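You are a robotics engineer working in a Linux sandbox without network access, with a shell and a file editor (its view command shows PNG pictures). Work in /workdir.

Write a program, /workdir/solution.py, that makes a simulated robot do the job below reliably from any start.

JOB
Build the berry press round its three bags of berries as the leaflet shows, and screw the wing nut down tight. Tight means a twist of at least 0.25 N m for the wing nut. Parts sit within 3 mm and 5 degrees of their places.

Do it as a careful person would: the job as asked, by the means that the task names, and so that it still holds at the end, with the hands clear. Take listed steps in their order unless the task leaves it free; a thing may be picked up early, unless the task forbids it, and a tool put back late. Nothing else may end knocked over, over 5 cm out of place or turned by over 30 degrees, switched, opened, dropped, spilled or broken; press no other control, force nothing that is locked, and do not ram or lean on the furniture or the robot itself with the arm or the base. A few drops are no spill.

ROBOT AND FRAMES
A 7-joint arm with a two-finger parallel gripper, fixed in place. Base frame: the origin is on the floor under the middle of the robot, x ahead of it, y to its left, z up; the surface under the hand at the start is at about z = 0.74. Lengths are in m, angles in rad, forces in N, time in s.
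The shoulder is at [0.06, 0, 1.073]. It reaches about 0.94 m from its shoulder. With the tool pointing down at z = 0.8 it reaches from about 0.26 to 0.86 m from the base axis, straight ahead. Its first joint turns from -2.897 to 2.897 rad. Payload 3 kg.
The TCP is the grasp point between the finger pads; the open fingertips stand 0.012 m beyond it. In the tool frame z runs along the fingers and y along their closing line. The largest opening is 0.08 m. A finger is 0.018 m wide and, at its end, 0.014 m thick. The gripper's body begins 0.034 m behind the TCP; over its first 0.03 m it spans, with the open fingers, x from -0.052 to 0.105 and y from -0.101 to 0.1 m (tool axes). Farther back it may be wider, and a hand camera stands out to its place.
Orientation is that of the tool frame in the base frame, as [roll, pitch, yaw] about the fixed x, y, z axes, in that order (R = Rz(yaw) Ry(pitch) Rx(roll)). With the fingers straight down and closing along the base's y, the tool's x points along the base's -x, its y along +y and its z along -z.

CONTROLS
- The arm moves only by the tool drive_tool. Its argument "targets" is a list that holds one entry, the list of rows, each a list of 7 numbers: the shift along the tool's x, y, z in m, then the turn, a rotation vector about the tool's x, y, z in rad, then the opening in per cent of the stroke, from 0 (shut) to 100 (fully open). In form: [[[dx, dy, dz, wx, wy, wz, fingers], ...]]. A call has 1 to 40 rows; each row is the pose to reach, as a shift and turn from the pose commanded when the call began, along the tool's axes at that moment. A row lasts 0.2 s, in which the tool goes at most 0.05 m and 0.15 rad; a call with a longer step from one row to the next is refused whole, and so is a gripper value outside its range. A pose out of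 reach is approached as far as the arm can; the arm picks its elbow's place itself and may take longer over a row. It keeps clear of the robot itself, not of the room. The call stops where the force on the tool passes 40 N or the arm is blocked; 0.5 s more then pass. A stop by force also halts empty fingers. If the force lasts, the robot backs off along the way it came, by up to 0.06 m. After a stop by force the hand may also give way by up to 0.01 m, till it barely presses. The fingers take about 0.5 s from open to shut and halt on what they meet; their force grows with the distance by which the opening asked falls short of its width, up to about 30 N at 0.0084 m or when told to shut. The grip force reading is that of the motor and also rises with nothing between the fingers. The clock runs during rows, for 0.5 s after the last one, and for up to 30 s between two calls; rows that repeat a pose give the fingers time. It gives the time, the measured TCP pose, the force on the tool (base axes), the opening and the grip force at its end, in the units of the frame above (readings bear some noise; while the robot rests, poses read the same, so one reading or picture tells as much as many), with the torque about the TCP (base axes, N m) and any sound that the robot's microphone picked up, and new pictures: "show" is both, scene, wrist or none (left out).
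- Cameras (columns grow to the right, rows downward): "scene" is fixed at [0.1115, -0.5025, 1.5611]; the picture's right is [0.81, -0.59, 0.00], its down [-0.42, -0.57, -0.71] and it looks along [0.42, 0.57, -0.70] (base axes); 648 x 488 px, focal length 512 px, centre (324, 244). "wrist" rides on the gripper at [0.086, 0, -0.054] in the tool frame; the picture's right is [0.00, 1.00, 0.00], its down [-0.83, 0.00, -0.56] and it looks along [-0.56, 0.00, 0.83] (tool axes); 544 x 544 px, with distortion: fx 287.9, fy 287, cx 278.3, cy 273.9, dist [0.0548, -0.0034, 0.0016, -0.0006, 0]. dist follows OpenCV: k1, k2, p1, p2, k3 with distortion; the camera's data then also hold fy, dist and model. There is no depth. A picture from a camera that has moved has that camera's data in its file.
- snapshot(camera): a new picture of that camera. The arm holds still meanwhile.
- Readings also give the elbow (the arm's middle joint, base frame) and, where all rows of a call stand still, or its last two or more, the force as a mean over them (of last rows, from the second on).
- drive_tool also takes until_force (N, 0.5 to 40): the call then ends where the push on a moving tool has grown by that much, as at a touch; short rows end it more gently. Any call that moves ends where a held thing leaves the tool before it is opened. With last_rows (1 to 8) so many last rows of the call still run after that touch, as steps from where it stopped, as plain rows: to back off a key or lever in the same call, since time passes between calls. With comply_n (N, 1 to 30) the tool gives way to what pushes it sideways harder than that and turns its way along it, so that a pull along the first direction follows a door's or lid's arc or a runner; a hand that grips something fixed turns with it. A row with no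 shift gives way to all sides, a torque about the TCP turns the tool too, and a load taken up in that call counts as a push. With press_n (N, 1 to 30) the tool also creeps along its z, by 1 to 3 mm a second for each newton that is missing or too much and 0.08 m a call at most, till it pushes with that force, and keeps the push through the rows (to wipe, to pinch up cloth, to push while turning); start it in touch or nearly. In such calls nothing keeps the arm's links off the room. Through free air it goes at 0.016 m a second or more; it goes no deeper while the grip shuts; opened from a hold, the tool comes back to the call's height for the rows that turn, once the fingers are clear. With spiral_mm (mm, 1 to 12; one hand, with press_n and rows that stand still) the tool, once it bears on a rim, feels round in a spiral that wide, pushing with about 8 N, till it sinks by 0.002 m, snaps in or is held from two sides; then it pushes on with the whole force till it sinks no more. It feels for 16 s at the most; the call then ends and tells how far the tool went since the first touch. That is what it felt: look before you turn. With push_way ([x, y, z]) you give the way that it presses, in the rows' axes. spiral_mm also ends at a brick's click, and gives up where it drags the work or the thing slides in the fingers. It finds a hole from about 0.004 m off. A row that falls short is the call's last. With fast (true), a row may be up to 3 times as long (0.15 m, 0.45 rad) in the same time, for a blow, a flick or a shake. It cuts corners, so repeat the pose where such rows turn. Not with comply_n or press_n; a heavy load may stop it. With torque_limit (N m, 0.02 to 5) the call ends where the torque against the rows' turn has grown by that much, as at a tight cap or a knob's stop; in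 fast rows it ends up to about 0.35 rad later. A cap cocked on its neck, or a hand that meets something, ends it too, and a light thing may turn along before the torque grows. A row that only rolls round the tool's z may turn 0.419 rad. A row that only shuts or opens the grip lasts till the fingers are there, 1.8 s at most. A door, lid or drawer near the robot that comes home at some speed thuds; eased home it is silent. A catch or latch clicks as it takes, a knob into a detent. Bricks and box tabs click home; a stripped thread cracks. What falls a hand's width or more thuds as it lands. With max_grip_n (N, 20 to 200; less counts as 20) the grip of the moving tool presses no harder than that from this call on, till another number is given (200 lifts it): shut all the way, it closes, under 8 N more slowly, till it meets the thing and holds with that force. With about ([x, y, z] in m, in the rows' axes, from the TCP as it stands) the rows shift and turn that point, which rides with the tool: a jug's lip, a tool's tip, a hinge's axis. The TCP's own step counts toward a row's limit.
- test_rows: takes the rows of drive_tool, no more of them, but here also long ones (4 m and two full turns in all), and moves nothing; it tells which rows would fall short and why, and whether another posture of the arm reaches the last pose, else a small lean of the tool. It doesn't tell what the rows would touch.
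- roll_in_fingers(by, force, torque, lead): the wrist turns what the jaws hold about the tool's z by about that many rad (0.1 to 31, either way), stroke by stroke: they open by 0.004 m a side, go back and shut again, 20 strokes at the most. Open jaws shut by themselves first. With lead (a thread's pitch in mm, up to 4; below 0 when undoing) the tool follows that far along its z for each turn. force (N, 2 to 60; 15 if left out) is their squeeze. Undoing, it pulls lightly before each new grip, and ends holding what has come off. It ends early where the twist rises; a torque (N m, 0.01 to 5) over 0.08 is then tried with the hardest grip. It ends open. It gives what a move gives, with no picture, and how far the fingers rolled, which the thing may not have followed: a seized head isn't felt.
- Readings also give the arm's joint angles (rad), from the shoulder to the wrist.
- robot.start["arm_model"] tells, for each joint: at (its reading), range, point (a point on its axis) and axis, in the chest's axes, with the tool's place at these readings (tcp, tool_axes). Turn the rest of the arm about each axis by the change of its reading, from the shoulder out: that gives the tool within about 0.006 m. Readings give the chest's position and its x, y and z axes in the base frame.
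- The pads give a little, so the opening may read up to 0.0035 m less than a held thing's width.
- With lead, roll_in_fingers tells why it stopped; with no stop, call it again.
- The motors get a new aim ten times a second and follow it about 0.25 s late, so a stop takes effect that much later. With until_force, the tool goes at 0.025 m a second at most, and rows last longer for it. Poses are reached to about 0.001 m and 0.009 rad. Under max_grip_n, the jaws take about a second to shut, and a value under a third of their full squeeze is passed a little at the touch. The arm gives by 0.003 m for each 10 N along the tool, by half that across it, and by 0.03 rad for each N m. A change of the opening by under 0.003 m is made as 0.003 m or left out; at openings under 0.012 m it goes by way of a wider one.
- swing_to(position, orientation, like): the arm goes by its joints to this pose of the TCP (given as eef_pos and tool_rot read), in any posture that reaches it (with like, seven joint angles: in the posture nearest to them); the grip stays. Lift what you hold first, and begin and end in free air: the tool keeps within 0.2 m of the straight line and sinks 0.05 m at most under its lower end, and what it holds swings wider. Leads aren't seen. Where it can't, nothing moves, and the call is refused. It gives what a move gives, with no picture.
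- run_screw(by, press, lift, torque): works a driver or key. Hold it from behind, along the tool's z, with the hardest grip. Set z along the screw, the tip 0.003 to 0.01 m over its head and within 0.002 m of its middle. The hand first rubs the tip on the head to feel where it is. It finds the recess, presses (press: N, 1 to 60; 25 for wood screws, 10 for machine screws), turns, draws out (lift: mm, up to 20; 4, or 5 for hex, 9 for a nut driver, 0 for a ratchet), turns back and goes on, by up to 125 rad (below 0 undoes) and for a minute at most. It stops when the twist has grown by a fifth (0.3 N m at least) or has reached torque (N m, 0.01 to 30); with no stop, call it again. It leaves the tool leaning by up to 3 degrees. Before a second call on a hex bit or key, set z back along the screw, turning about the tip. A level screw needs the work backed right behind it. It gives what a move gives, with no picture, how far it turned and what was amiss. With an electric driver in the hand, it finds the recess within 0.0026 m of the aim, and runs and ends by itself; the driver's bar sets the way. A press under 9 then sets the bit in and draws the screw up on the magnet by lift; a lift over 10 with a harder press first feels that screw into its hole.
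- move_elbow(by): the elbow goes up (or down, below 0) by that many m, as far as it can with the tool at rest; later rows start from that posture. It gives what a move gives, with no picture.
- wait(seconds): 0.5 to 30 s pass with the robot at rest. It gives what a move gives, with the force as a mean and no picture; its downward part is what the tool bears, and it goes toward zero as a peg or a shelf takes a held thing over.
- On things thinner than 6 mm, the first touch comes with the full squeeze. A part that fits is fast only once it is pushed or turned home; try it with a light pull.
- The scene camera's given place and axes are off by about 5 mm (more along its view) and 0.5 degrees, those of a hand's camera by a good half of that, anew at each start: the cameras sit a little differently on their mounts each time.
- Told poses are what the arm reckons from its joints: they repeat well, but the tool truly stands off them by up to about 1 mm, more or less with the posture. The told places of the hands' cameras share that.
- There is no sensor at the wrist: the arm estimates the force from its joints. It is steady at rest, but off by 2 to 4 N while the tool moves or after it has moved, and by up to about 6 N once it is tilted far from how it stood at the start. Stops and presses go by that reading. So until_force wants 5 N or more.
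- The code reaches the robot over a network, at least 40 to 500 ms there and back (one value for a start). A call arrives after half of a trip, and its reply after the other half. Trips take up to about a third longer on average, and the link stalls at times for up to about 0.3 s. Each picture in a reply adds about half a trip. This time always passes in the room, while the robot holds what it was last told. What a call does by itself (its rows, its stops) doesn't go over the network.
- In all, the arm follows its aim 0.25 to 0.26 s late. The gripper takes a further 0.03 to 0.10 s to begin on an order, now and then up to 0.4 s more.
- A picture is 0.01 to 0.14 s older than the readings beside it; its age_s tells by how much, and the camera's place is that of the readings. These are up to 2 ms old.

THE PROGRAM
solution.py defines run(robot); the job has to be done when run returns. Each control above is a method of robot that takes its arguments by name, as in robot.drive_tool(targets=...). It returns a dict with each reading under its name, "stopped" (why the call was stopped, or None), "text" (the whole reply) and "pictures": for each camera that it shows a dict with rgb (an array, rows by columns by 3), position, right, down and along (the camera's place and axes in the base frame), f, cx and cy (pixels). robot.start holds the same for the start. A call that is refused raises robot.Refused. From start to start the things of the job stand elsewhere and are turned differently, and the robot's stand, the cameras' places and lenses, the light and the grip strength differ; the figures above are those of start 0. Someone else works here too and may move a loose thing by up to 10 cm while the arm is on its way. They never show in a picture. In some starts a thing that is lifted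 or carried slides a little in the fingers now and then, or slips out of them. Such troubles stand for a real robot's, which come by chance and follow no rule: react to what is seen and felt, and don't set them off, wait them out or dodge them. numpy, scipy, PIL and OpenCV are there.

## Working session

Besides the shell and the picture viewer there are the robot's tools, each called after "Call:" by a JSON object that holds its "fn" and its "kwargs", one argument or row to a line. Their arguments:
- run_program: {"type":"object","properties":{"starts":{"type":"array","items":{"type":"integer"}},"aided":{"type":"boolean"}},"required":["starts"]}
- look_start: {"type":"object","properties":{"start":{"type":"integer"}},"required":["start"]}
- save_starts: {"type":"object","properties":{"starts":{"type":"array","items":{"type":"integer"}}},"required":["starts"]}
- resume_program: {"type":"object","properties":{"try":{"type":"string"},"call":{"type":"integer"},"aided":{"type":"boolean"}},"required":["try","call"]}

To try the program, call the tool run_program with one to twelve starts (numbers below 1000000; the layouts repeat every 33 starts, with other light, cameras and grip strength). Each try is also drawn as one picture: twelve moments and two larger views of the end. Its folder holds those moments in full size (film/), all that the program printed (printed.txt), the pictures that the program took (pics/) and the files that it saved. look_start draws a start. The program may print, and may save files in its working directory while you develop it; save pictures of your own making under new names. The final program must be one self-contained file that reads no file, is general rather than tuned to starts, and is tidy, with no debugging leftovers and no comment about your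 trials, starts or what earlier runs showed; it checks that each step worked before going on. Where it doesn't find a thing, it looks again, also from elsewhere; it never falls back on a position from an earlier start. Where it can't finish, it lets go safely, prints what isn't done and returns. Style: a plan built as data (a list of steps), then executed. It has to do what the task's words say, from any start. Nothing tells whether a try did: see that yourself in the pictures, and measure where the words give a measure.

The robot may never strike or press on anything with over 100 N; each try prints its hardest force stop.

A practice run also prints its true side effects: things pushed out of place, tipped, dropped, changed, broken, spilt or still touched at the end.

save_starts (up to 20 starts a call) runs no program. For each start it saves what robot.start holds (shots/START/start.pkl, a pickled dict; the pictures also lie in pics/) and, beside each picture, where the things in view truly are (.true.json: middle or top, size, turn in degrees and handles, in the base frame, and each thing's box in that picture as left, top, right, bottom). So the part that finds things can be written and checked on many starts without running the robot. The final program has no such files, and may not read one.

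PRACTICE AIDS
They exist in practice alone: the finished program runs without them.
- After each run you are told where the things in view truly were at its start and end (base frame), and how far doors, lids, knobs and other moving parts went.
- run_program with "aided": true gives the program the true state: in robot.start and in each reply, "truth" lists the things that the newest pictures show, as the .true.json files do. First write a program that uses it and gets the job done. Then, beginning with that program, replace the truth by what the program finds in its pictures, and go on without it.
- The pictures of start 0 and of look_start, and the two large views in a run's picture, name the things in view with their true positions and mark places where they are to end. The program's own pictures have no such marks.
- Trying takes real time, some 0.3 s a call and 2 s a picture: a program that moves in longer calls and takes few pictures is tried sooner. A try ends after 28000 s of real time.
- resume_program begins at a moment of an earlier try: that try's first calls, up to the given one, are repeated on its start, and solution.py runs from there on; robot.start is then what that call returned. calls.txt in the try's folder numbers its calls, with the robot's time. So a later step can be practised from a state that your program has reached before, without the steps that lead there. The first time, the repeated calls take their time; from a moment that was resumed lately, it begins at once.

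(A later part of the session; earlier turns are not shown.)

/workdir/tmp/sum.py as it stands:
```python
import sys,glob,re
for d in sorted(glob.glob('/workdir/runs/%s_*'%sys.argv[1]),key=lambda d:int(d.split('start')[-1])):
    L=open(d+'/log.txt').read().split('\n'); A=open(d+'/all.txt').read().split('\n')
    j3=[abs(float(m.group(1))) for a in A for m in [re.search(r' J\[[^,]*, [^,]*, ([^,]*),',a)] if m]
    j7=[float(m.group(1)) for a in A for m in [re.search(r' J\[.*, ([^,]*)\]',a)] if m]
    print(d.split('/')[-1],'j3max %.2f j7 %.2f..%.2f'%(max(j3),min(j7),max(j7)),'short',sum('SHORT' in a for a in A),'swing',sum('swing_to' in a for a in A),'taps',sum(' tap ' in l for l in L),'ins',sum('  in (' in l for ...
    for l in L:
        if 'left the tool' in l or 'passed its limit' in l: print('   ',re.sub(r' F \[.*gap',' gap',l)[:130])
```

Call:
{"fn": "run_program", "kwargs": {
  "starts": [21,22,23,24,25,26,27,28,29,30,31,32]
}}

```text
start 21: the program ran to its end; ended at 920 s after 519 calls; force stops 0; side effects: none; picture: runs/027_start21/film.png
truly, at the start (base frame, m): berry press pan middle [0.552, 0.148, 0.837], turned -82.0 degrees; muslin berry bag middle [0.697, 0.542, 0.783], turned -93.0 degrees; muslin berry bag middle [0.693, 0.452, 0.783], turned -93.0 degrees; muslin berry bag middle [0.688, 0.362, 0.783], turned -93.0 degrees; press stave middle [0.518, 0.561, 0.801], turned -93.0 degrees; press stave middle [0.515, 0.511, 0.801], turned -93.0 degrees; press stave middle [0.513, 0.461, 0.801], turned -93.0 degrees; press stave middle [0.51, 0.411, 0.801], turned -93.0 degrees; press stave middle [0.508, 0.361, 0.801], turned -93.0 degrees; press stave middle [0.603, 0.557, 0.801], turned -93.0 degrees; press stave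 middle [0.6, 0.507, 0.801], turned -93.0 degrees; press stave middle [0.598, 0.457, 0.801], turned -93.0 degrees; press stave middle [0.595, 0.407, 0.801], turned -93.0 degrees; press stave middle [0.593, 0.357, 0.801], turned -93.0 degrees; basket hoop middle [0.634, -0.168, 0.754], turned -103.0 degrees; pressing board middle [0.482, -0.116, 0.758], turned -103.0 degrees
truly, at the end (base frame, m): berry press pan middle [0.552, 0.148, 0.837], turned -82.0 degrees; muslin berry bag middle [0.554, 0.117, 0.815], turned -14.0 degrees; press stave middle [0.579, 0.219, 0.833], turned -99.0 degrees; press stave middle [0.636, 0.16, 0.833], turned -171.0 degrees; press stave middle [0.598, 0.088, 0.833], turned 116.0 degrees; press stave middle [0.517, 0.102, 0.833], turned -136.0 degrees; press stave middle [0.498, 0.14, 0.833], turned -172.0 degrees; press stave middle [0.505, 0.183, 0.833], turned -27.0 degrees; press stave middle [0.537, 0.211, 0.834], turned -64.0 degrees; press stave middle [0.617, 0.199, 0.833], turned -135.0 degrees; press stave middle [0.629, 0.118, 0.833], turned -28.0 degrees; press stave middle [0.556, 0.082, 0.833], turned -99.0 degrees; basket hoop middle [0.567, 0.151, 0.884], turned -104.0 degrees; pressing board middle [0.567, 0.151, 0.868], turned -82.0 degrees; pressing block middle [0.568, 0.151, 0.897], turned -105.0 degrees; thrust washer middle [0.567, 0.15, 0.915], turned -105.0 degrees
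[305 549s] !! put the washer on the block: the hand cannot get at the washer
[311 561s] !! put the washer on the block: the hand cannot get at the washer
[317 576s] !! put the washer on the block: the hand cannot get at the washer
[323 592s] !! put the washer on the block: the hand cannot get at the washer
[329 607s] !! put the washer on the block: the hand cannot get at the washer
[335 622s] !! put the washer on the block: the hand cannot get at the washer
[519 920s] !! The press is built and the wing nut is tight.
cpu 74

start 22: the program ran to its end; ended at 825 s after 449 calls; force stops 0; side effects: none; picture: runs/027_start22/film.png
truly, at the start (base frame, m): berry press pan middle [0.686, 0.08, 0.837], turned -93.0 degrees; muslin berry bag middle [0.771, 0.457, 0.783], turned -87.0 degrees; muslin berry bag middle [0.777, 0.367, 0.783], turned -87.0 degrees; muslin berry bag middle [0.782, 0.277, 0.783], turned -87.0 degrees; press stave middle [0.591, 0.456, 0.801], turned -87.0 degrees; press stave middle [0.594, 0.406, 0.801], turned -87.0 degrees; press stave middle [0.597, 0.356, 0.801], turned -87.0 degrees; press stave middle [0.6, 0.306, 0.801], turned -87.0 degrees; press stave middle [0.603, 0.256, 0.801], turned -87.0 degrees; press stave middle [0.676, 0.461, 0.801], turned -87.0 degrees; press stave middle [0.679, 0.411, 0.801], turned -87.0 degrees; press stave middle [0.682, 0.361, 0.801], turned -87.0 degrees; press stave middle [0.685, 0.311, 0.801], turned -87.0 degrees; press stave middle [0.688, 0.261, 0.801], turned -87.0 degrees; basket hoop middle [0.745, -0.209, 0.754], turned -93.0 degrees; pressing board middle [0.587, -0.182, 0.758], turned -93.0 degrees
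truly, at the end (base frame, m): berry press pan middle [0.686, 0.08, 0.837], turned -93.0 degrees; muslin berry bag middle [0.683, 0.05, 0.815], turned -19.0 degrees; press stave middle [0.76, 0.118, 0.833], turned -147.0 degrees; press stave middle [0.72, 0.013, 0.833], turned -75.0 degrees; press stave middle [0.677, 0.014, 0.833], turned -111.0 degrees; press stave middle [0.643, 0.041, 0.833], turned -147.0 degrees; press stave middle [0.632, 0.083, 0.833], turned 177.0 degrees; press stave middle [0.647, 0.123, 0.833], turned -40.0 degrees; press stave middle [0.683, 0.147, 0.833], turned -75.0 degrees; press stave middle [0.726, 0.145, 0.833], turned -111.0 degrees; press stave middle [0.771, 0.076, 0.833], turned -3.0 degrees; press stave middle [0.756, 0.036, 0.833], turned -39.0 degrees; basket hoop middle [0.701, 0.078, 0.883], turned -95.0 degrees; pressing board middle [0.702, 0.08, 0.868], turned -93.0 degrees; pressing block middle [0.701, 0.079, 0.897], turned -96.0 degrees; thrust washer middle [0.701, 0.079, 0.915], turned -96.0 degrees
[449 825s] !! The press is built and the wing nut is tight.
cpu 36

start 23: the program ran to its end; ended at 898 s after 475 calls; force stops 0; side effects: none; picture: runs/027_start23/film.png
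truly, at the start (base frame, m): berry press pan middle [0.582, 0.153, 0.837], turned -71.0 degrees; muslin berry bag middle [0.686, 0.544, 0.783], turned -95.0 degrees; muslin berry bag middle [0.678, 0.454, 0.783], turned -95.0 degrees; muslin berry bag middle [0.671, 0.364, 0.783], turned -95.0 degrees; press stave middle [0.507, 0.569, 0.801], turned -95.0 degrees; press stave middle [0.503, 0.519, 0.801], turned -95.0 degrees; press stave middle [0.499, 0.469, 0.801], turned -95.0 degrees; press stave middle [0.495, 0.419, 0.801], turned -95.0 degrees; press stave middle [0.491, 0.369, 0.801], turned -95.0 degrees; press stave middle [0.592, 0.562, 0.801], turned -95.0 degrees; press stave middle [0.588, 0.512, 0.801], turned -95.0 degrees; press stave middle [0.584, 0.462, 0.801], turned -95.0 degrees; press stave middle [0.579, 0.412, 0.801], turned -95.0 degrees; press stave middle [0.575, 0.362, 0.801], turned -95.0 degrees; basket hoop middle [0.634, -0.13, 0.754], turned -82.0 degrees; pressing board middle [0.473, -0.137, 0.758], turned -82.0 degrees
truly, at the end (base frame, m): berry press pan middle [0.582, 0.153, 0.837], turned -71.0 degrees; muslin berry bag middle [0.59, 0.124, 0.815], turned -16.0 degrees; muslin berry bag middle [0.57, 0.18, 0.815], turned 14.0 degrees; press stave middle [0.596, 0.227, 0.833], turned -89.0 degrees; press stave middle [0.662, 0.18, 0.833], turned -161.0 degrees; press stave middle [0.638, 0.102, 0.833], turned 126.0 degrees; press stave middle [0.556, 0.101, 0.833], turned -125.0 degrees; press stave middle [0.53, 0.135, 0.833], turned -161.0 degrees; press stave middle [0.529, 0.179, 0.833], turned -17.0 degrees; press stave middle [0.555, 0.214, 0.833], turned -53.0 degrees; press stave middle [0.637, 0.215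, 0.833], turned -125.0 degrees; press stave middle [0.661, 0.138, 0.834], turned -17.0 degrees; press stave middle [0.597, 0.088, 0.833], turned -89.0 degrees; basket hoop middle [0.595, 0.157, 0.884], turned -83.0 degrees; pressing board middle [0.596, 0.158, 0.868], turned -72.0 degrees; pressing block middle [0.596, 0.158, 0.897], turned -84.0 degrees
[332 635s] !! put the washer on the block: the washer slipped out of the fingers
[475 898s] !! The press is built and the wing nut is tight.
cpu 38

start 24: the program ran to its end; ended at 894 s after 490 calls; force stops 0; side effects: none; picture: runs/027_start24/film.png
truly, at the start (base frame, m): berry press pan middle [0.606, 0.242, 0.837], turned -171.0 degrees; muslin berry bag middle [0.694, 0.643, 0.783], turned -90.0 degrees; muslin berry bag middle [0.694, 0.553, 0.783], turned -90.0 degrees; muslin berry bag middle [0.695, 0.463, 0.783], turned -90.0 degrees; press stave middle [0.514, 0.653, 0.801], turned -90.0 degrees; press stave middle [0.514, 0.603, 0.801], turned -90.0 degrees; press stave middle [0.514, 0.553, 0.801], turned -90.0 degrees; press stave middle [0.514, 0.503, 0.801], turned -90.0 degrees; press stave middle [0.515, 0.453, 0.801], turned -90.0 degrees; press stave middle [0.599, 0.653, 0.801], turned -90.0 degrees; press stave middle [0.599, 0.603, 0.801], turned -90.0 degrees; press stave middle [0.599, 0.553, 0.801], turned -90.0 degrees; press stave middle [0.599, 0.503, 0.801], turned -90.0 degrees; press stave middle [0.6, 0.453, 0.801], turned -90.0 degrees; basket hoop middle [0.644, -0.037, 0.754], turned -94.0 degrees; pressing board middle [0.486, -0.007, 0.758], turned -94.0 degrees
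truly, at the end (base frame, m): berry press pan middle [0.606, 0.242, 0.837], turned -171.0 degrees; muslin berry bag middle [0.575, 0.239, 0.815], turned -111.0 degrees; muslin berry bag middle [0.614, 0.193, 0.815], turned 29.0 degrees; press stave middle [0.677, 0.217, 0.833], turned -9.0 degrees; press stave middle [0.619, 0.159, 0.833], turned -81.0 degrees; press stave middle [0.546, 0.196, 0.833], turned -153.0 degrees; press stave middle [0.539, 0.238, 0.833], turned -9.0 degrees; press stave middle [0.597, 0.296, 0.833], turned -81.0 degrees; press stave middle [0.639, 0.29, 0.833], turned -117.0 degrees; press stave middle [0.671, 0.26, 0.833], turned -153.0 degrees; press stave middle [0.658, 0.178, 0.833], turned 135.0 degrees; press stave middle [0.577, 0.165, 0.833], turned -117.0 degrees; press stave middle [0.56, 0.276, 0.834], turned -45.0 degrees; basket hoop middle [0.608, 0.227, 0.884], turned -94.0 degrees; pressing board middle [0.608, 0.227, 0.868], turned -170.0 degrees; pressing block middle [0.608, 0.228, 0.897], turned -94.0 degrees
[149 284s] !! stand stave 4 in its socket: the stave is not where it was seen
[331 615s] !! put the block on the board: the fingers missed the block
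[335 619s] !! put the block on the board: the block is not where it was seen
[490 894s] !! The press is built and the wing nut is tight.
cpu 68

start 25: the program ran to its end; ended at 909 s after 495 calls; force stops 0; side effects: none; picture: runs/027_start25/film.png
truly, at the start (base frame, m): berry press pan middle [0.583, 0.21, 0.837], turned 174.0 degrees; muslin berry bag middle [0.696, 0.601, 0.783], turned -90.0 degrees; muslin berry bag middle [0.695, 0.511, 0.783], turned -90.0 degrees; muslin berry bag middle [0.694, 0.421, 0.783], turned -90.0 degrees; press stave middle [0.516, 0.613, 0.801], turned -90.0 degrees; press stave middle [0.515, 0.563, 0.801], turned -90.0 degrees; press stave middle [0.515, 0.513, 0.801], turned -90.0 degrees; press stave middle [0.515, 0.463, 0.801], turned -90.0 degrees; press stave middle [0.514, 0.413, 0.801], turned -90.0 degrees; press stave middle [0.601, 0.612, 0.801], turned -90.0 degrees; press stave middle [0.6, 0.562, 0.801], turned -90.0 degrees; press stave middle [0.6, 0.512, 0.801], turned -90.0 degrees; press stave middle [0.6, 0.462, 0.801], turned -90.0 degrees; press stave middle [0.599, 0.412, 0.801], turned -90.0 degrees; basket hoop middle [0.644, -0.065, 0.754], turned -87.0 degrees; pressing board middle [0.483, -0.057, 0.758], turned -87.0 degrees
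truly, at the end (base frame, m): berry press pan middle [0.583, 0.21, 0.837], turned 174.0 degrees; muslin berry bag middle [0.579, 0.16, 0.815], turned 33.0 degrees; press stave middle [0.644, 0.167, 0.834], turned -24.0 degrees; press stave middle [0.574, 0.125, 0.833], turned -96.0 degrees; press stave middle [0.535, 0.142, 0.833], turned -132.0 degrees; press stave middle [0.547, 0.255, 0.833], turned -60.0 degrees; press stave middle [0.589, 0.264, 0.833], turned -96.0 degrees; press stave middle [0.628, 0.247, 0.833], turned -132.0 degrees; press stave middle [0.649, 0.209, 0.833], turned -168.0 degrees; press stave middle [0.617, 0.134, 0.833], turned -60.0 degrees; press stave middle [0.513, 0.18, 0.833], turned -168.0 degrees; press stave middle [0.518, 0.223, 0.833], turned -24.0 degrees; basket hoop middle [0.581, 0.195, 0.884], turned -81.0 degrees; pressing board middle [0.582, 0.196, 0.868], turned -6.0 degrees; pressing block middle [0.582, 0.195, 0.897], turned -82.0 degrees; thrust washer middle [0.581, 0.194, 0.915], turned -85.0 degrees
[173 317s] !! stand stave 6 in its socket: the stave is not where it was seen
[323 617s] !! lay the board on the bags: the board slipped out of the fingers
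[495 909s] !! The press is built and the wing nut is tight.
cpu 103

start 26: the program ran to its end; ended at 903 s after 464 calls; force stops 0; side effects: none; picture: runs/027_start26/film.png
truly, at the start (base frame, m): berry press pan middle [0.569, 0.116, 0.837], turned -93.0 degrees; muslin berry bag middle [0.683, 0.482, 0.783], turned -92.0 degrees; muslin berry bag middle [0.68, 0.392, 0.783], turned -92.0 degrees; muslin berry bag middle [0.678, 0.302, 0.783], turned -92.0 degrees; press stave middle [0.503, 0.497, 0.801], turned -92.0 degrees; press stave middle [0.501, 0.447, 0.801], turned -92.0 degrees; press stave middle [0.5, 0.397, 0.801], turned -92.0 degrees; press stave middle [0.499, 0.347, 0.801], turned -92.0 degrees; press stave middle [0.497, 0.297, 0.801], turned -92.0 degrees; press stave middle [0.588, 0.495, 0.801], turned -92.0 degrees; press stave middle [0.586, 0.445, 0.801], turned -92.0 degrees; press stave middle [0.585, 0.395, 0.801], turned -92.0 degrees; press stave middle [0.584, 0.345, 0.801], turned -92.0 degrees; press stave middle [0.582, 0.295, 0.801], turned -92.0 degrees; basket hoop middle [0.658, -0.148, 0.754], turned -86.0 degrees; pressing board middle [0.498, -0.141, 0.758], turned -86.0 degrees
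truly, at the end (base frame, m): berry press pan middle [0.569, 0.116, 0.837], turned -93.0 degrees; muslin berry bag middle [0.566, 0.084, 0.815], turned 35.0 degrees; muslin berry bag middle [0.569, 0.146, 0.815], turned -24.0 degrees; press stave middle [0.61, 0.18, 0.833], turned -111.0 degrees; press stave middle [0.654, 0.112, 0.833], turned -3.0 degrees; press stave middle [0.56, 0.05, 0.833], turned -111.0 degrees; press stave middle [0.526, 0.077, 0.833], turned -147.0 degrees; press stave middle [0.515, 0.119, 0.833], turned 177.0 degrees; press stave middle [0.53, 0.159, 0.833], turned -39.0 degrees; press stave middle [0.567, 0.182, 0.833], turned -75.0 degrees; press stave middle [0.643, 0.153, 0.833], turned -147.0 degrees; press stave middle [0.637, 0.073, 0.834], turned -39.0 degrees; press stave middle [0.603, 0.047, 0.833], turned -75.0 degrees; basket hoop middle [0.584, 0.115, 0.884], turned -89.0 degrees; pressing board middle [0.585, 0.115, 0.868], turned -93.0 degrees; pressing block middle [0.584, 0.115, 0.897], turned -90.0 degrees
[41 107s] !! stand bag 2 between the ribs: the bag slipped out of the fingers
[335 656s] !! start the wing nut on the spindle: the nut slipped out of the fingers
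[343 670s] !! start the wing nut on the spindle: the nut slipped out of the fingers
[464 903s] !! The press is built and the wing nut is tight.
cpu 38

start 27: the program ran to its end; ended at 792 s after 464 calls; force stops 0; side effects: none; picture: runs/027_start27/film.png
truly, at the start (base frame, m): berry press pan middle [0.604, 0.121, 0.837], turned -90.0 degrees; muslin berry bag middle [0.741, 0.499, 0.783], turned -89.0 degrees; muslin berry bag middle [0.743, 0.409, 0.783], turned -89.0 degrees; muslin berry bag middle [0.745, 0.319, 0.783], turned -89.0 degrees; press stave middle [0.561, 0.505, 0.801], turned -89.0 degrees; press stave middle [0.562, 0.455, 0.801], turned -89.0 degrees; press stave middle [0.563, 0.405, 0.801], turned -89.0 degrees; press stave middle [0.564, 0.355, 0.801], turned -89.0 degrees; press stave middle [0.566, 0.305, 0.801], turned -89.0 degrees; press stave middle [0.646, 0.507, 0.801], turned -89.0 degrees; press stave middle [0.647, 0.457, 0.801], turned -89.0 degrees; press stave middle [0.648, 0.407, 0.801], turned -89.0 degrees; press stave middle [0.649, 0.357, 0.801], turned -89.0 degrees; press stave middle [0.651, 0.307, 0.801], turned -89.0 degrees; basket hoop middle [0.679, -0.207, 0.754], turned -96.0 degrees; pressing board middle [0.522, -0.173, 0.758], turned -96.0 degrees
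truly, at the end (base frame, m): berry press pan middle [0.604, 0.121, 0.837], turned -90.0 degrees; muslin berry bag middle [0.602, 0.09, 0.815], turned -28.0 degrees; muslin berry bag middle [0.603, 0.15, 0.815], turned -79.0 degrees; press stave middle [0.676, 0.162, 0.833], turned -144.0 degrees; press stave middle [0.676, 0.08, 0.833], turned -36.0 degrees; press stave middle [0.598, 0.054, 0.833], turned -108.0 degrees; press stave middle [0.563, 0.079, 0.833], turned -144.0 degrees; press stave middle [0.55, 0.121, 0.834], turned 180.0 degrees; press stave middle [0.565, 0.161, 0.834], turned -36.0 degrees; press stave middle [0.598, 0.187, 0.833], turned -72.0 degrees; press stave middle [0.641, 0.187, 0.833], turned -108.0 degrees; press stave middle [0.689, 0.121, 0.833], turned 0.0 degrees; press stave middle [0.641, 0.055, 0.833], turned -72.0 degrees; basket hoop middle [0.621, 0.12, 0.884], turned -97.0 degrees; pressing board middle [0.62, 0.121, 0.868], turned -90.0 degrees; pressing block middle [0.62, 0.121, 0.897], turned -96.0 degrees
[206 361s] !! stand stave 7 in its socket: the stave slipped out of the fingers
[464 792s] !! The press is built and the wing nut is tight.
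cpu 37

start 28: the program ran to its end; ended at 864 s after 457 calls; force stops 0; side effects: none; picture: runs/027_start28/film.png
truly, at the start (base frame, m): berry press pan middle [0.617, 0.149, 0.837], turned -88.0 degrees; muslin berry bag middle [0.726, 0.574, 0.783], turned -82.0 degrees; muslin berry bag middle [0.738, 0.485, 0.783], turned -82.0 degrees; muslin berry bag middle [0.75, 0.396, 0.783], turned -82.0 degrees; press stave middle [0.546, 0.56, 0.801], turned -82.0 degrees; press stave middle [0.553, 0.51, 0.801], turned -82.0 degrees; press stave middle [0.56, 0.461, 0.801], turned -82.0 degrees; press stave middle [0.566, 0.411, 0.801], turned -82.0 degrees; press stave middle [0.573, 0.362, 0.801], turned -82.0 degrees; press stave middle [0.631, 0.571, 0.801], turned -82.0 degrees; press stave middle [0.637, 0.522, 0.801], turned -82.0 degrees; press stave middle [0.644, 0.472, 0.801], turned -82.0 degrees; press stave middle [0.651, 0.423, 0.801], turned -82.0 degrees; press stave middle [0.657, 0.373, 0.801], turned -82.0 degrees; basket hoop middle [0.707, -0.133, 0.754], turned -95.0 degrees; pressing board middle [0.549, -0.104, 0.758], turned -95.0 degrees
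truly, at the end (base frame, m): berry press pan middle [0.617, 0.149, 0.837], turned -88.0 degrees; muslin berry bag middle [0.615, 0.118, 0.815], turned -20.0 degrees; press stave middle [0.688, 0.192, 0.833], turned -142.0 degrees; press stave middle [0.688, 0.111, 0.834], turned -34.0 degrees; press stave middle [0.612, 0.082, 0.833], turned -106.0 degrees; press stave middle [0.577, 0.106, 0.833], turned -142.0 degrees; press stave middle [0.562, 0.147, 0.833], turned -178.0 degrees; press stave middle [0.574, 0.189, 0.833], turned -34.0 degrees; press stave middle [0.609, 0.215, 0.833], turned -70.0 degrees; press stave middle [0.651, 0.216, 0.833], turned -106.0 degrees; press stave middle [0.701, 0.151, 0.833], turned 2.0 degrees; press stave middle [0.655, 0.084, 0.833], turned -70.0 degrees; basket hoop middle [0.633, 0.148, 0.884], turned -93.0 degrees; pressing board middle [0.632, 0.149, 0.868], turned -89.0 degrees; pressing block middle [0.632, 0.149, 0.897], turned -93.0 degrees; thrust washer middle [0.631, 0.15, 0.915], turned -92.0 degrees
[457 864s] !! The press is built and the wing nut is tight.
cpu 48

start 29: the program ran to its end; ended at 917 s after 465 calls; force stops 0; side effects: none; picture: runs/027_start29/film.png
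truly, at the start (base frame, m): berry press pan middle [0.59, 0.122, 0.837], turned -90.0 degrees; muslin berry bag middle [0.682, 0.512, 0.783], turned -86.0 degrees; muslin berry bag middle [0.688, 0.422, 0.783], turned -86.0 degrees; muslin berry bag middle [0.694, 0.332, 0.783], turned -86.0 degrees; press stave middle [0.502, 0.51, 0.801], turned -86.0 degrees; press stave middle [0.505, 0.46, 0.801], turned -86.0 degrees; press stave middle [0.508, 0.411, 0.801], turned -86.0 degrees; press stave middle [0.511, 0.361, 0.801], turned -86.0 degrees; press stave middle [0.515, 0.311, 0.801], turned -86.0 degrees; press stave middle [0.586, 0.516, 0.801], turned -86.0 degrees; press stave middle [0.59, 0.466, 0.801], turned -86.0 degrees; press stave middle [0.593, 0.416, 0.801], turned -86.0 degrees; press stave middle [0.596, 0.366, 0.801], turned -86.0 degrees; press stave middle [0.599, 0.316, 0.801], turned -86.0 degrees; basket hoop middle [0.647, -0.186, 0.754], turned -96.0 degrees; pressing board middle [0.493, -0.141, 0.758], turned -96.0 degrees
truly, at the end (base frame, m): berry press pan middle [0.59, 0.122, 0.837], turned -90.0 degrees; muslin berry bag middle [0.588, 0.091, 0.815], turned 14.0 degrees; press stave middle [0.661, 0.163, 0.833], turned -144.0 degrees; press stave middle [0.66, 0.083, 0.834], turned -36.0 degrees; press stave middle [0.584, 0.055, 0.833], turned -108.0 degrees; press stave middle [0.549, 0.081, 0.833], turned -144.0 degrees; press stave middle [0.535, 0.122, 0.833], turned -180.0 degrees; press stave middle [0.548, 0.163, 0.833], turned -36.0 degrees; press stave middle [0.583, 0.188, 0.833], turned -71.0 degrees; press stave middle [0.626, 0.189, 0.833], turned -107.0 degrees; press stave middle [0.675, 0.123, 0.833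], turned 0.0 degrees; press stave middle [0.627, 0.056, 0.833], turned -72.0 degrees; basket hoop middle [0.605, 0.123, 0.884], turned -95.0 degrees; pressing board middle [0.605, 0.123, 0.868], turned -91.0 degrees; pressing block middle [0.605, 0.123, 0.897], turned -95.0 degrees; thrust washer middle [0.604, 0.122, 0.915], turned -95.0 degrees
[465 917s] !! The press is built and the wing nut is tight.
cpu 41

start 30: the program ran to its end; ended at 868 s after 477 calls; force stops 0; side effects: none; picture: runs/027_start30/film.png
truly, at the start (base frame, m): berry press pan middle [0.603, 0.106, 0.837], turned 177.0 degrees; muslin berry bag middle [0.68, 0.516, 0.783], turned -83.0 degrees; muslin berry bag middle [0.691, 0.427, 0.783], turned -83.0 degrees; muslin berry bag middle [0.703, 0.338, 0.783], turned -83.0 degrees; press stave middle [0.5, 0.504, 0.801], turned -83.0 degrees; press stave middle [0.506, 0.454, 0.801], turned -83.0 degrees; press stave middle [0.513, 0.404, 0.801], turned -83.0 degrees; press stave middle [0.519, 0.355, 0.801], turned -83.0 degrees; press stave middle [0.525, 0.305, 0.801], turned -83.0 degrees; press stave middle [0.584, 0.514, 0.801], turned -83.0 degrees; press stave middle [0.591, 0.465, 0.801], turned -83.0 degrees; press stave middle [0.597, 0.415, 0.801], turned -83.0 degrees; press stave middle [0.603, 0.366, 0.801], turned -83.0 degrees; press stave middle [0.61, 0.316, 0.801], turned -83.0 degrees; basket hoop middle [0.655, -0.188, 0.754], turned -92.0 degrees; pressing board middle [0.496, -0.165, 0.758], turned -92.0 degrees
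truly, at the end (base frame, m): berry press pan middle [0.603, 0.106, 0.837], turned 177.0 degrees; muslin berry bag middle [0.601, 0.057, 0.815], turned 34.0 degrees; press stave middle [0.641, 0.033, 0.833], turned -57.0 degrees; press stave middle [0.558, 0.037, 0.833], turned -129.0 degrees; press stave middle [0.537, 0.116, 0.833], turned -21.0 degrees; press stave middle [0.564, 0.15, 0.833], turned -57.0 degrees; press stave middle [0.606, 0.161, 0.833], turned -93.0 degrees; press stave middle [0.645, 0.145, 0.834], turned -129.0 degrees; press stave middle [0.67, 0.109, 0.833], turned -165.0 degrees; press stave middle [0.668, 0.067, 0.833], turned -21.0 degrees; press stave middle [0.599, 0.022, 0.833], turned -93.0 degrees; press stave middle [0.535, 0.073, 0.833], turned -165.0 degrees; basket hoop middle [0.602, 0.092, 0.884], turned -94.0 degrees; pressing board middle [0.602, 0.092, 0.868], turned -3.0 degrees; pressing block middle [0.602, 0.092, 0.897], turned -95.0 degrees; thrust washer middle [0.601, 0.091, 0.915], turned -95.0 degrees
[477 868s] !! The press is built and the wing nut is tight.
cpu 36

start 31: the program ran to its end; ended at 988 s after 414 calls; force stops 0; side effects: none; picture: runs/027_start31/film.png
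truly, at the start (base frame, m): berry press pan middle [0.594, 0.152, 0.837], turned -91.0 degrees; muslin berry bag middle [0.704, 0.54, 0.783], turned -94.0 degrees; muslin berry bag middle [0.698, 0.451, 0.783], turned -94.0 degrees; muslin berry bag middle [0.691, 0.361, 0.783], turned -94.0 degrees; press stave middle [0.525, 0.563, 0.801], turned -94.0 degrees; press stave middle [0.522, 0.513, 0.801], turned -94.0 degrees; press stave middle [0.518, 0.463, 0.801], turned -94.0 degrees; press stave middle [0.515, 0.414, 0.801], turned -94.0 degrees; press stave middle [0.511, 0.364, 0.801], turned -94.0 degrees; press stave middle [0.61, 0.557, 0.801], turned -94.0 degrees; press stave middle [0.606, 0.507, 0.801], turned -94.0 degrees; press stave middle [0.603, 0.457, 0.801], turned -94.0 degrees; press stave middle [0.599, 0.408, 0.801], turned -94.0 degrees; press stave middle [0.596, 0.358, 0.801], turned -94.0 degrees; basket hoop middle [0.621, -0.095, 0.754], turned -87.0 degrees; pressing board middle [0.46, -0.087, 0.758], turned -87.0 degrees
truly, at the end (base frame, m): berry press pan middle [0.594, 0.152, 0.837], turned -91.0 degrees; muslin berry bag middle [0.593, 0.121, 0.815], turned -34.0 degrees; muslin berry bag middle [0.644, 0.152, 0.815], turned 155.0 degrees; muslin berry bag middle [0.592, 0.184, 0.815], turned -5.0 degrees; press stave middle [0.631, 0.218, 0.834], turned -108.0 degrees; press stave middle [0.679, 0.151, 0.833], turned -1.0 degrees; press stave middle [0.63, 0.085, 0.833], turned 107.0 degrees; press stave middle [0.552, 0.112, 0.833], turned -145.0 degrees; press stave middle [0.54, 0.153, 0.834], turned 179.0 degrees; press stave middle [0.554, 0.193, 0.834], turned 143.0 degrees; press stave middle [0.588, 0.217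, 0.834], turned -73.0 degrees; press stave middle [0.666, 0.192, 0.833], turned -145.0 degrees; press stave middle [0.664, 0.112, 0.834], turned -37.0 degrees; press stave middle [0.586, 0.086, 0.833], turned -109.0 degrees; basket hoop middle [0.612, 0.149, 0.884], turned -86.0 degrees; pressing board middle [0.46, -0.087, 0.758], turned -87.0 degrees
[279 507s] !! put the hoop over the staves: the hoop does not sit in its place
[279 507s] !! put the hoop over the staves: the hand cannot get at the hoop
[301 557s] !! put the hoop over the staves: no hoop is to be seen
[323 636s] !! put the hoop over the staves: no hoop is to be seen
[347 720s] !! put the hoop over the staves: no hoop is to be seen
[369 799s] !! put the hoop over the staves: no hoop is to be seen
[391 878s] !! put the hoop over the staves: no hoop is to be seen
[413 957s] !! put the hoop over the staves: no hoop is to be seen
[414 988s] !! Not done: put the hoop over the staves; lay the board on the bags; put the block on the board; put the washer on the block; start the wing nut on the spindl
cpu 261

start 32: the program ran to its end; ended at 685 s after 358 calls; force stops 0; side effects: none; picture: runs/027_start32/film.png
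truly, at the start (base frame, m): berry press pan middle [0.575, 0.19, 0.837], turned -90.0 degrees; muslin berry bag middle [0.689, 0.559, 0.783], turned -87.0 degrees; muslin berry bag middle [0.693, 0.469, 0.783], turned -87.0 degrees; muslin berry bag middle [0.697, 0.379, 0.783], turned -87.0 degrees; press stave middle [0.508, 0.56, 0.801], turned -87.0 degrees; press stave middle [0.511, 0.51, 0.801], turned -87.0 degrees; press stave middle [0.513, 0.46, 0.801], turned -87.0 degrees; press stave middle [0.516, 0.41, 0.801], turned -87.0 degrees; press stave middle [0.518, 0.36, 0.801], turned -87.0 degrees; press stave middle [0.593, 0.564, 0.801], turned -87.0 degrees; press stave middle [0.596, 0.514, 0.801], turned -87.0 degrees; press stave middle [0.598, 0.464, 0.801], turned -87.0 degrees; press stave middle [0.601, 0.415, 0.801], turned -87.0 degrees; press stave middle [0.603, 0.365, 0.801], turned -87.0 degrees; basket hoop middle [0.626, -0.126, 0.754], turned -93.0 degrees; pressing board middle [0.467, -0.101, 0.758], turned -93.0 degrees
truly, at the end (base frame, m): berry press pan middle [0.575, 0.19, 0.837], turned -90.0 degrees; muslin berry bag middle [0.573, 0.16, 0.815], turned -108.0 degrees; muslin berry bag middle [0.625, 0.19, 0.815], turned 113.0 degrees; press stave middle [0.612, 0.256, 0.833], turned -108.0 degrees; press stave middle [0.661, 0.191, 0.833], turned 0.0 degrees; press stave middle [0.569, 0.123, 0.833], turned -108.0 degrees; press stave middle [0.534, 0.148, 0.833], turned -144.0 degrees; press stave middle [0.521, 0.19, 0.833], turned -180.0 degrees; press stave middle [0.534, 0.231, 0.833], turned -36.0 degrees; press stave middle [0.569, 0.256, 0.833], turned -71.0 degrees; press stave middle [0.647, 0.231, 0.833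], turned -144.0 degrees; press stave middle [0.646, 0.15, 0.834], turned -36.0 degrees; press stave middle [0.613, 0.124, 0.833], turned -72.0 degrees; basket hoop middle [0.591, 0.189, 0.884], turned -92.0 degrees; pressing board middle [0.591, 0.19, 0.868], turned -90.0 degrees; pressing block middle [0.591, 0.19, 0.897], turned -93.0 degrees
[108 218s] !! stand stave 2 in its socket: the stave slipped out of the fingers
[315 571s] !! put the washer on the block: the hand cannot get at the washer
[321 583s] !! put the washer on the block: the hand cannot get at the washer
[327 599s] !! put the washer on the block: the hand cannot get at the washer
[333 615s] !! put the washer on the block: the hand cannot get at the washer
[339 630s] !! put the washer on the block: the hand cannot get at the washer
[345 646s] !! put the washer on the block: the hand cannot get at the washer
[351 662s] !! put the washer on the block: the hand cannot get at the washer
[357 677s] !! put the washer on the block: the hand cannot get at the washer
[358 685s] !! Not done: put the washer on the block; start the wing nut on the spindle; screw the wing nut down tight
cpu 78
```

```bash
cd /workdir; python tmp/sum.py 027
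```

```text
027_start21 j3max 0.46 j7 -2.96..1.69 short 0 swing 0 taps 1 ins 18 held 18 stock 7
027_start22 j3max 1.03 j7 -3.04..1.24 short 0 swing 1 taps 0 ins 18 held 18 stock 1
027_start23 j3max 0.79 j7 -3.00..1.48 short 0 swing 0 taps 8 ins 18 held 18 stock 1
    [332 634s]   stop {} [0.5765, -0.2788, 0.8874] gap 0.0 stopped in row 3: the held thing left the tool; the commanded pose is now t
027_start24 j3max 0.93 j7 -3.12..1.54 short 0 swing 1 taps 0 ins 18 held 18 stock 4
027_start25 j3max 0.70 j7 -3.07..1.87 short 0 swing 0 taps 2 ins 18 held 18 stock 4
    [323 616s]   stop {} [0.4809, -0.0267, 0.909] gap 0.0 stopped in row 4: the held thing left the tool; the commanded pose is now th
027_start26 j3max 0.53 j7 -2.97..1.53 short 0 swing 0 taps 0 ins 18 held 18 stock 1
    [41 106s]   stop {} [0.6791, 0.3926, 0.9532] gap 0.0 stopped in row 4: the held thing left the tool; the commanded pose is now the
    [335 656s]   stop {} [0.5029, -0.2782, 0.8028] gap 0.0 stopped in row 1: the held thing left the tool; the commanded pose is now t
    [343 668s]   stop {} [0.506, -0.2773, 0.7929] gap 0.0 stopped in row 3: the held thing left the tool; the commanded pose is now th
027_start27 j3max 0.50 j7 -3.04..1.48 short 0 swing 0 taps 0 ins 18 held 19 stock 1
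    [206 360s]   stop {} [0.5604, 0.504, 0.8863] gap 0.0 stopped in row 3: the held thing left the tool; the commanded pose is now the
027_start28 j3max 0.75 j7 -3.14..1.41 short 0 swing 0 taps 2 ins 18 held 18 stock 2
027_start29 j3max 1.15 j7 -3.03..1.55 short 0 swing 1 taps 9 ins 18 held 18 stock 1
027_start30 j3max 0.97 j7 -3.02..1.56 short 0 swing 1 taps 0 ins 18 held 18 stock 1
027_start31 j3max 1.05 j7 -3.01..1.53 short 0 swing 2 taps 2 ins 14 held 14 stock 13
027_start32 j3max 0.93 j7 -3.38..1.55 short 0 swing 1 taps 1 ins 16 held 16 stock 8
    [28 72s]   stop {} [0.689, 0.5594, 0.9509] gap 0.0 stopped in row 4: the held thing left the tool; the commanded pose is now the m
    [108 217s]   stop {} [0.5152, 0.4104, 0.8856] gap 0.0 stopped in row 3: the held thing left the tool; the commanded pose is now th
```

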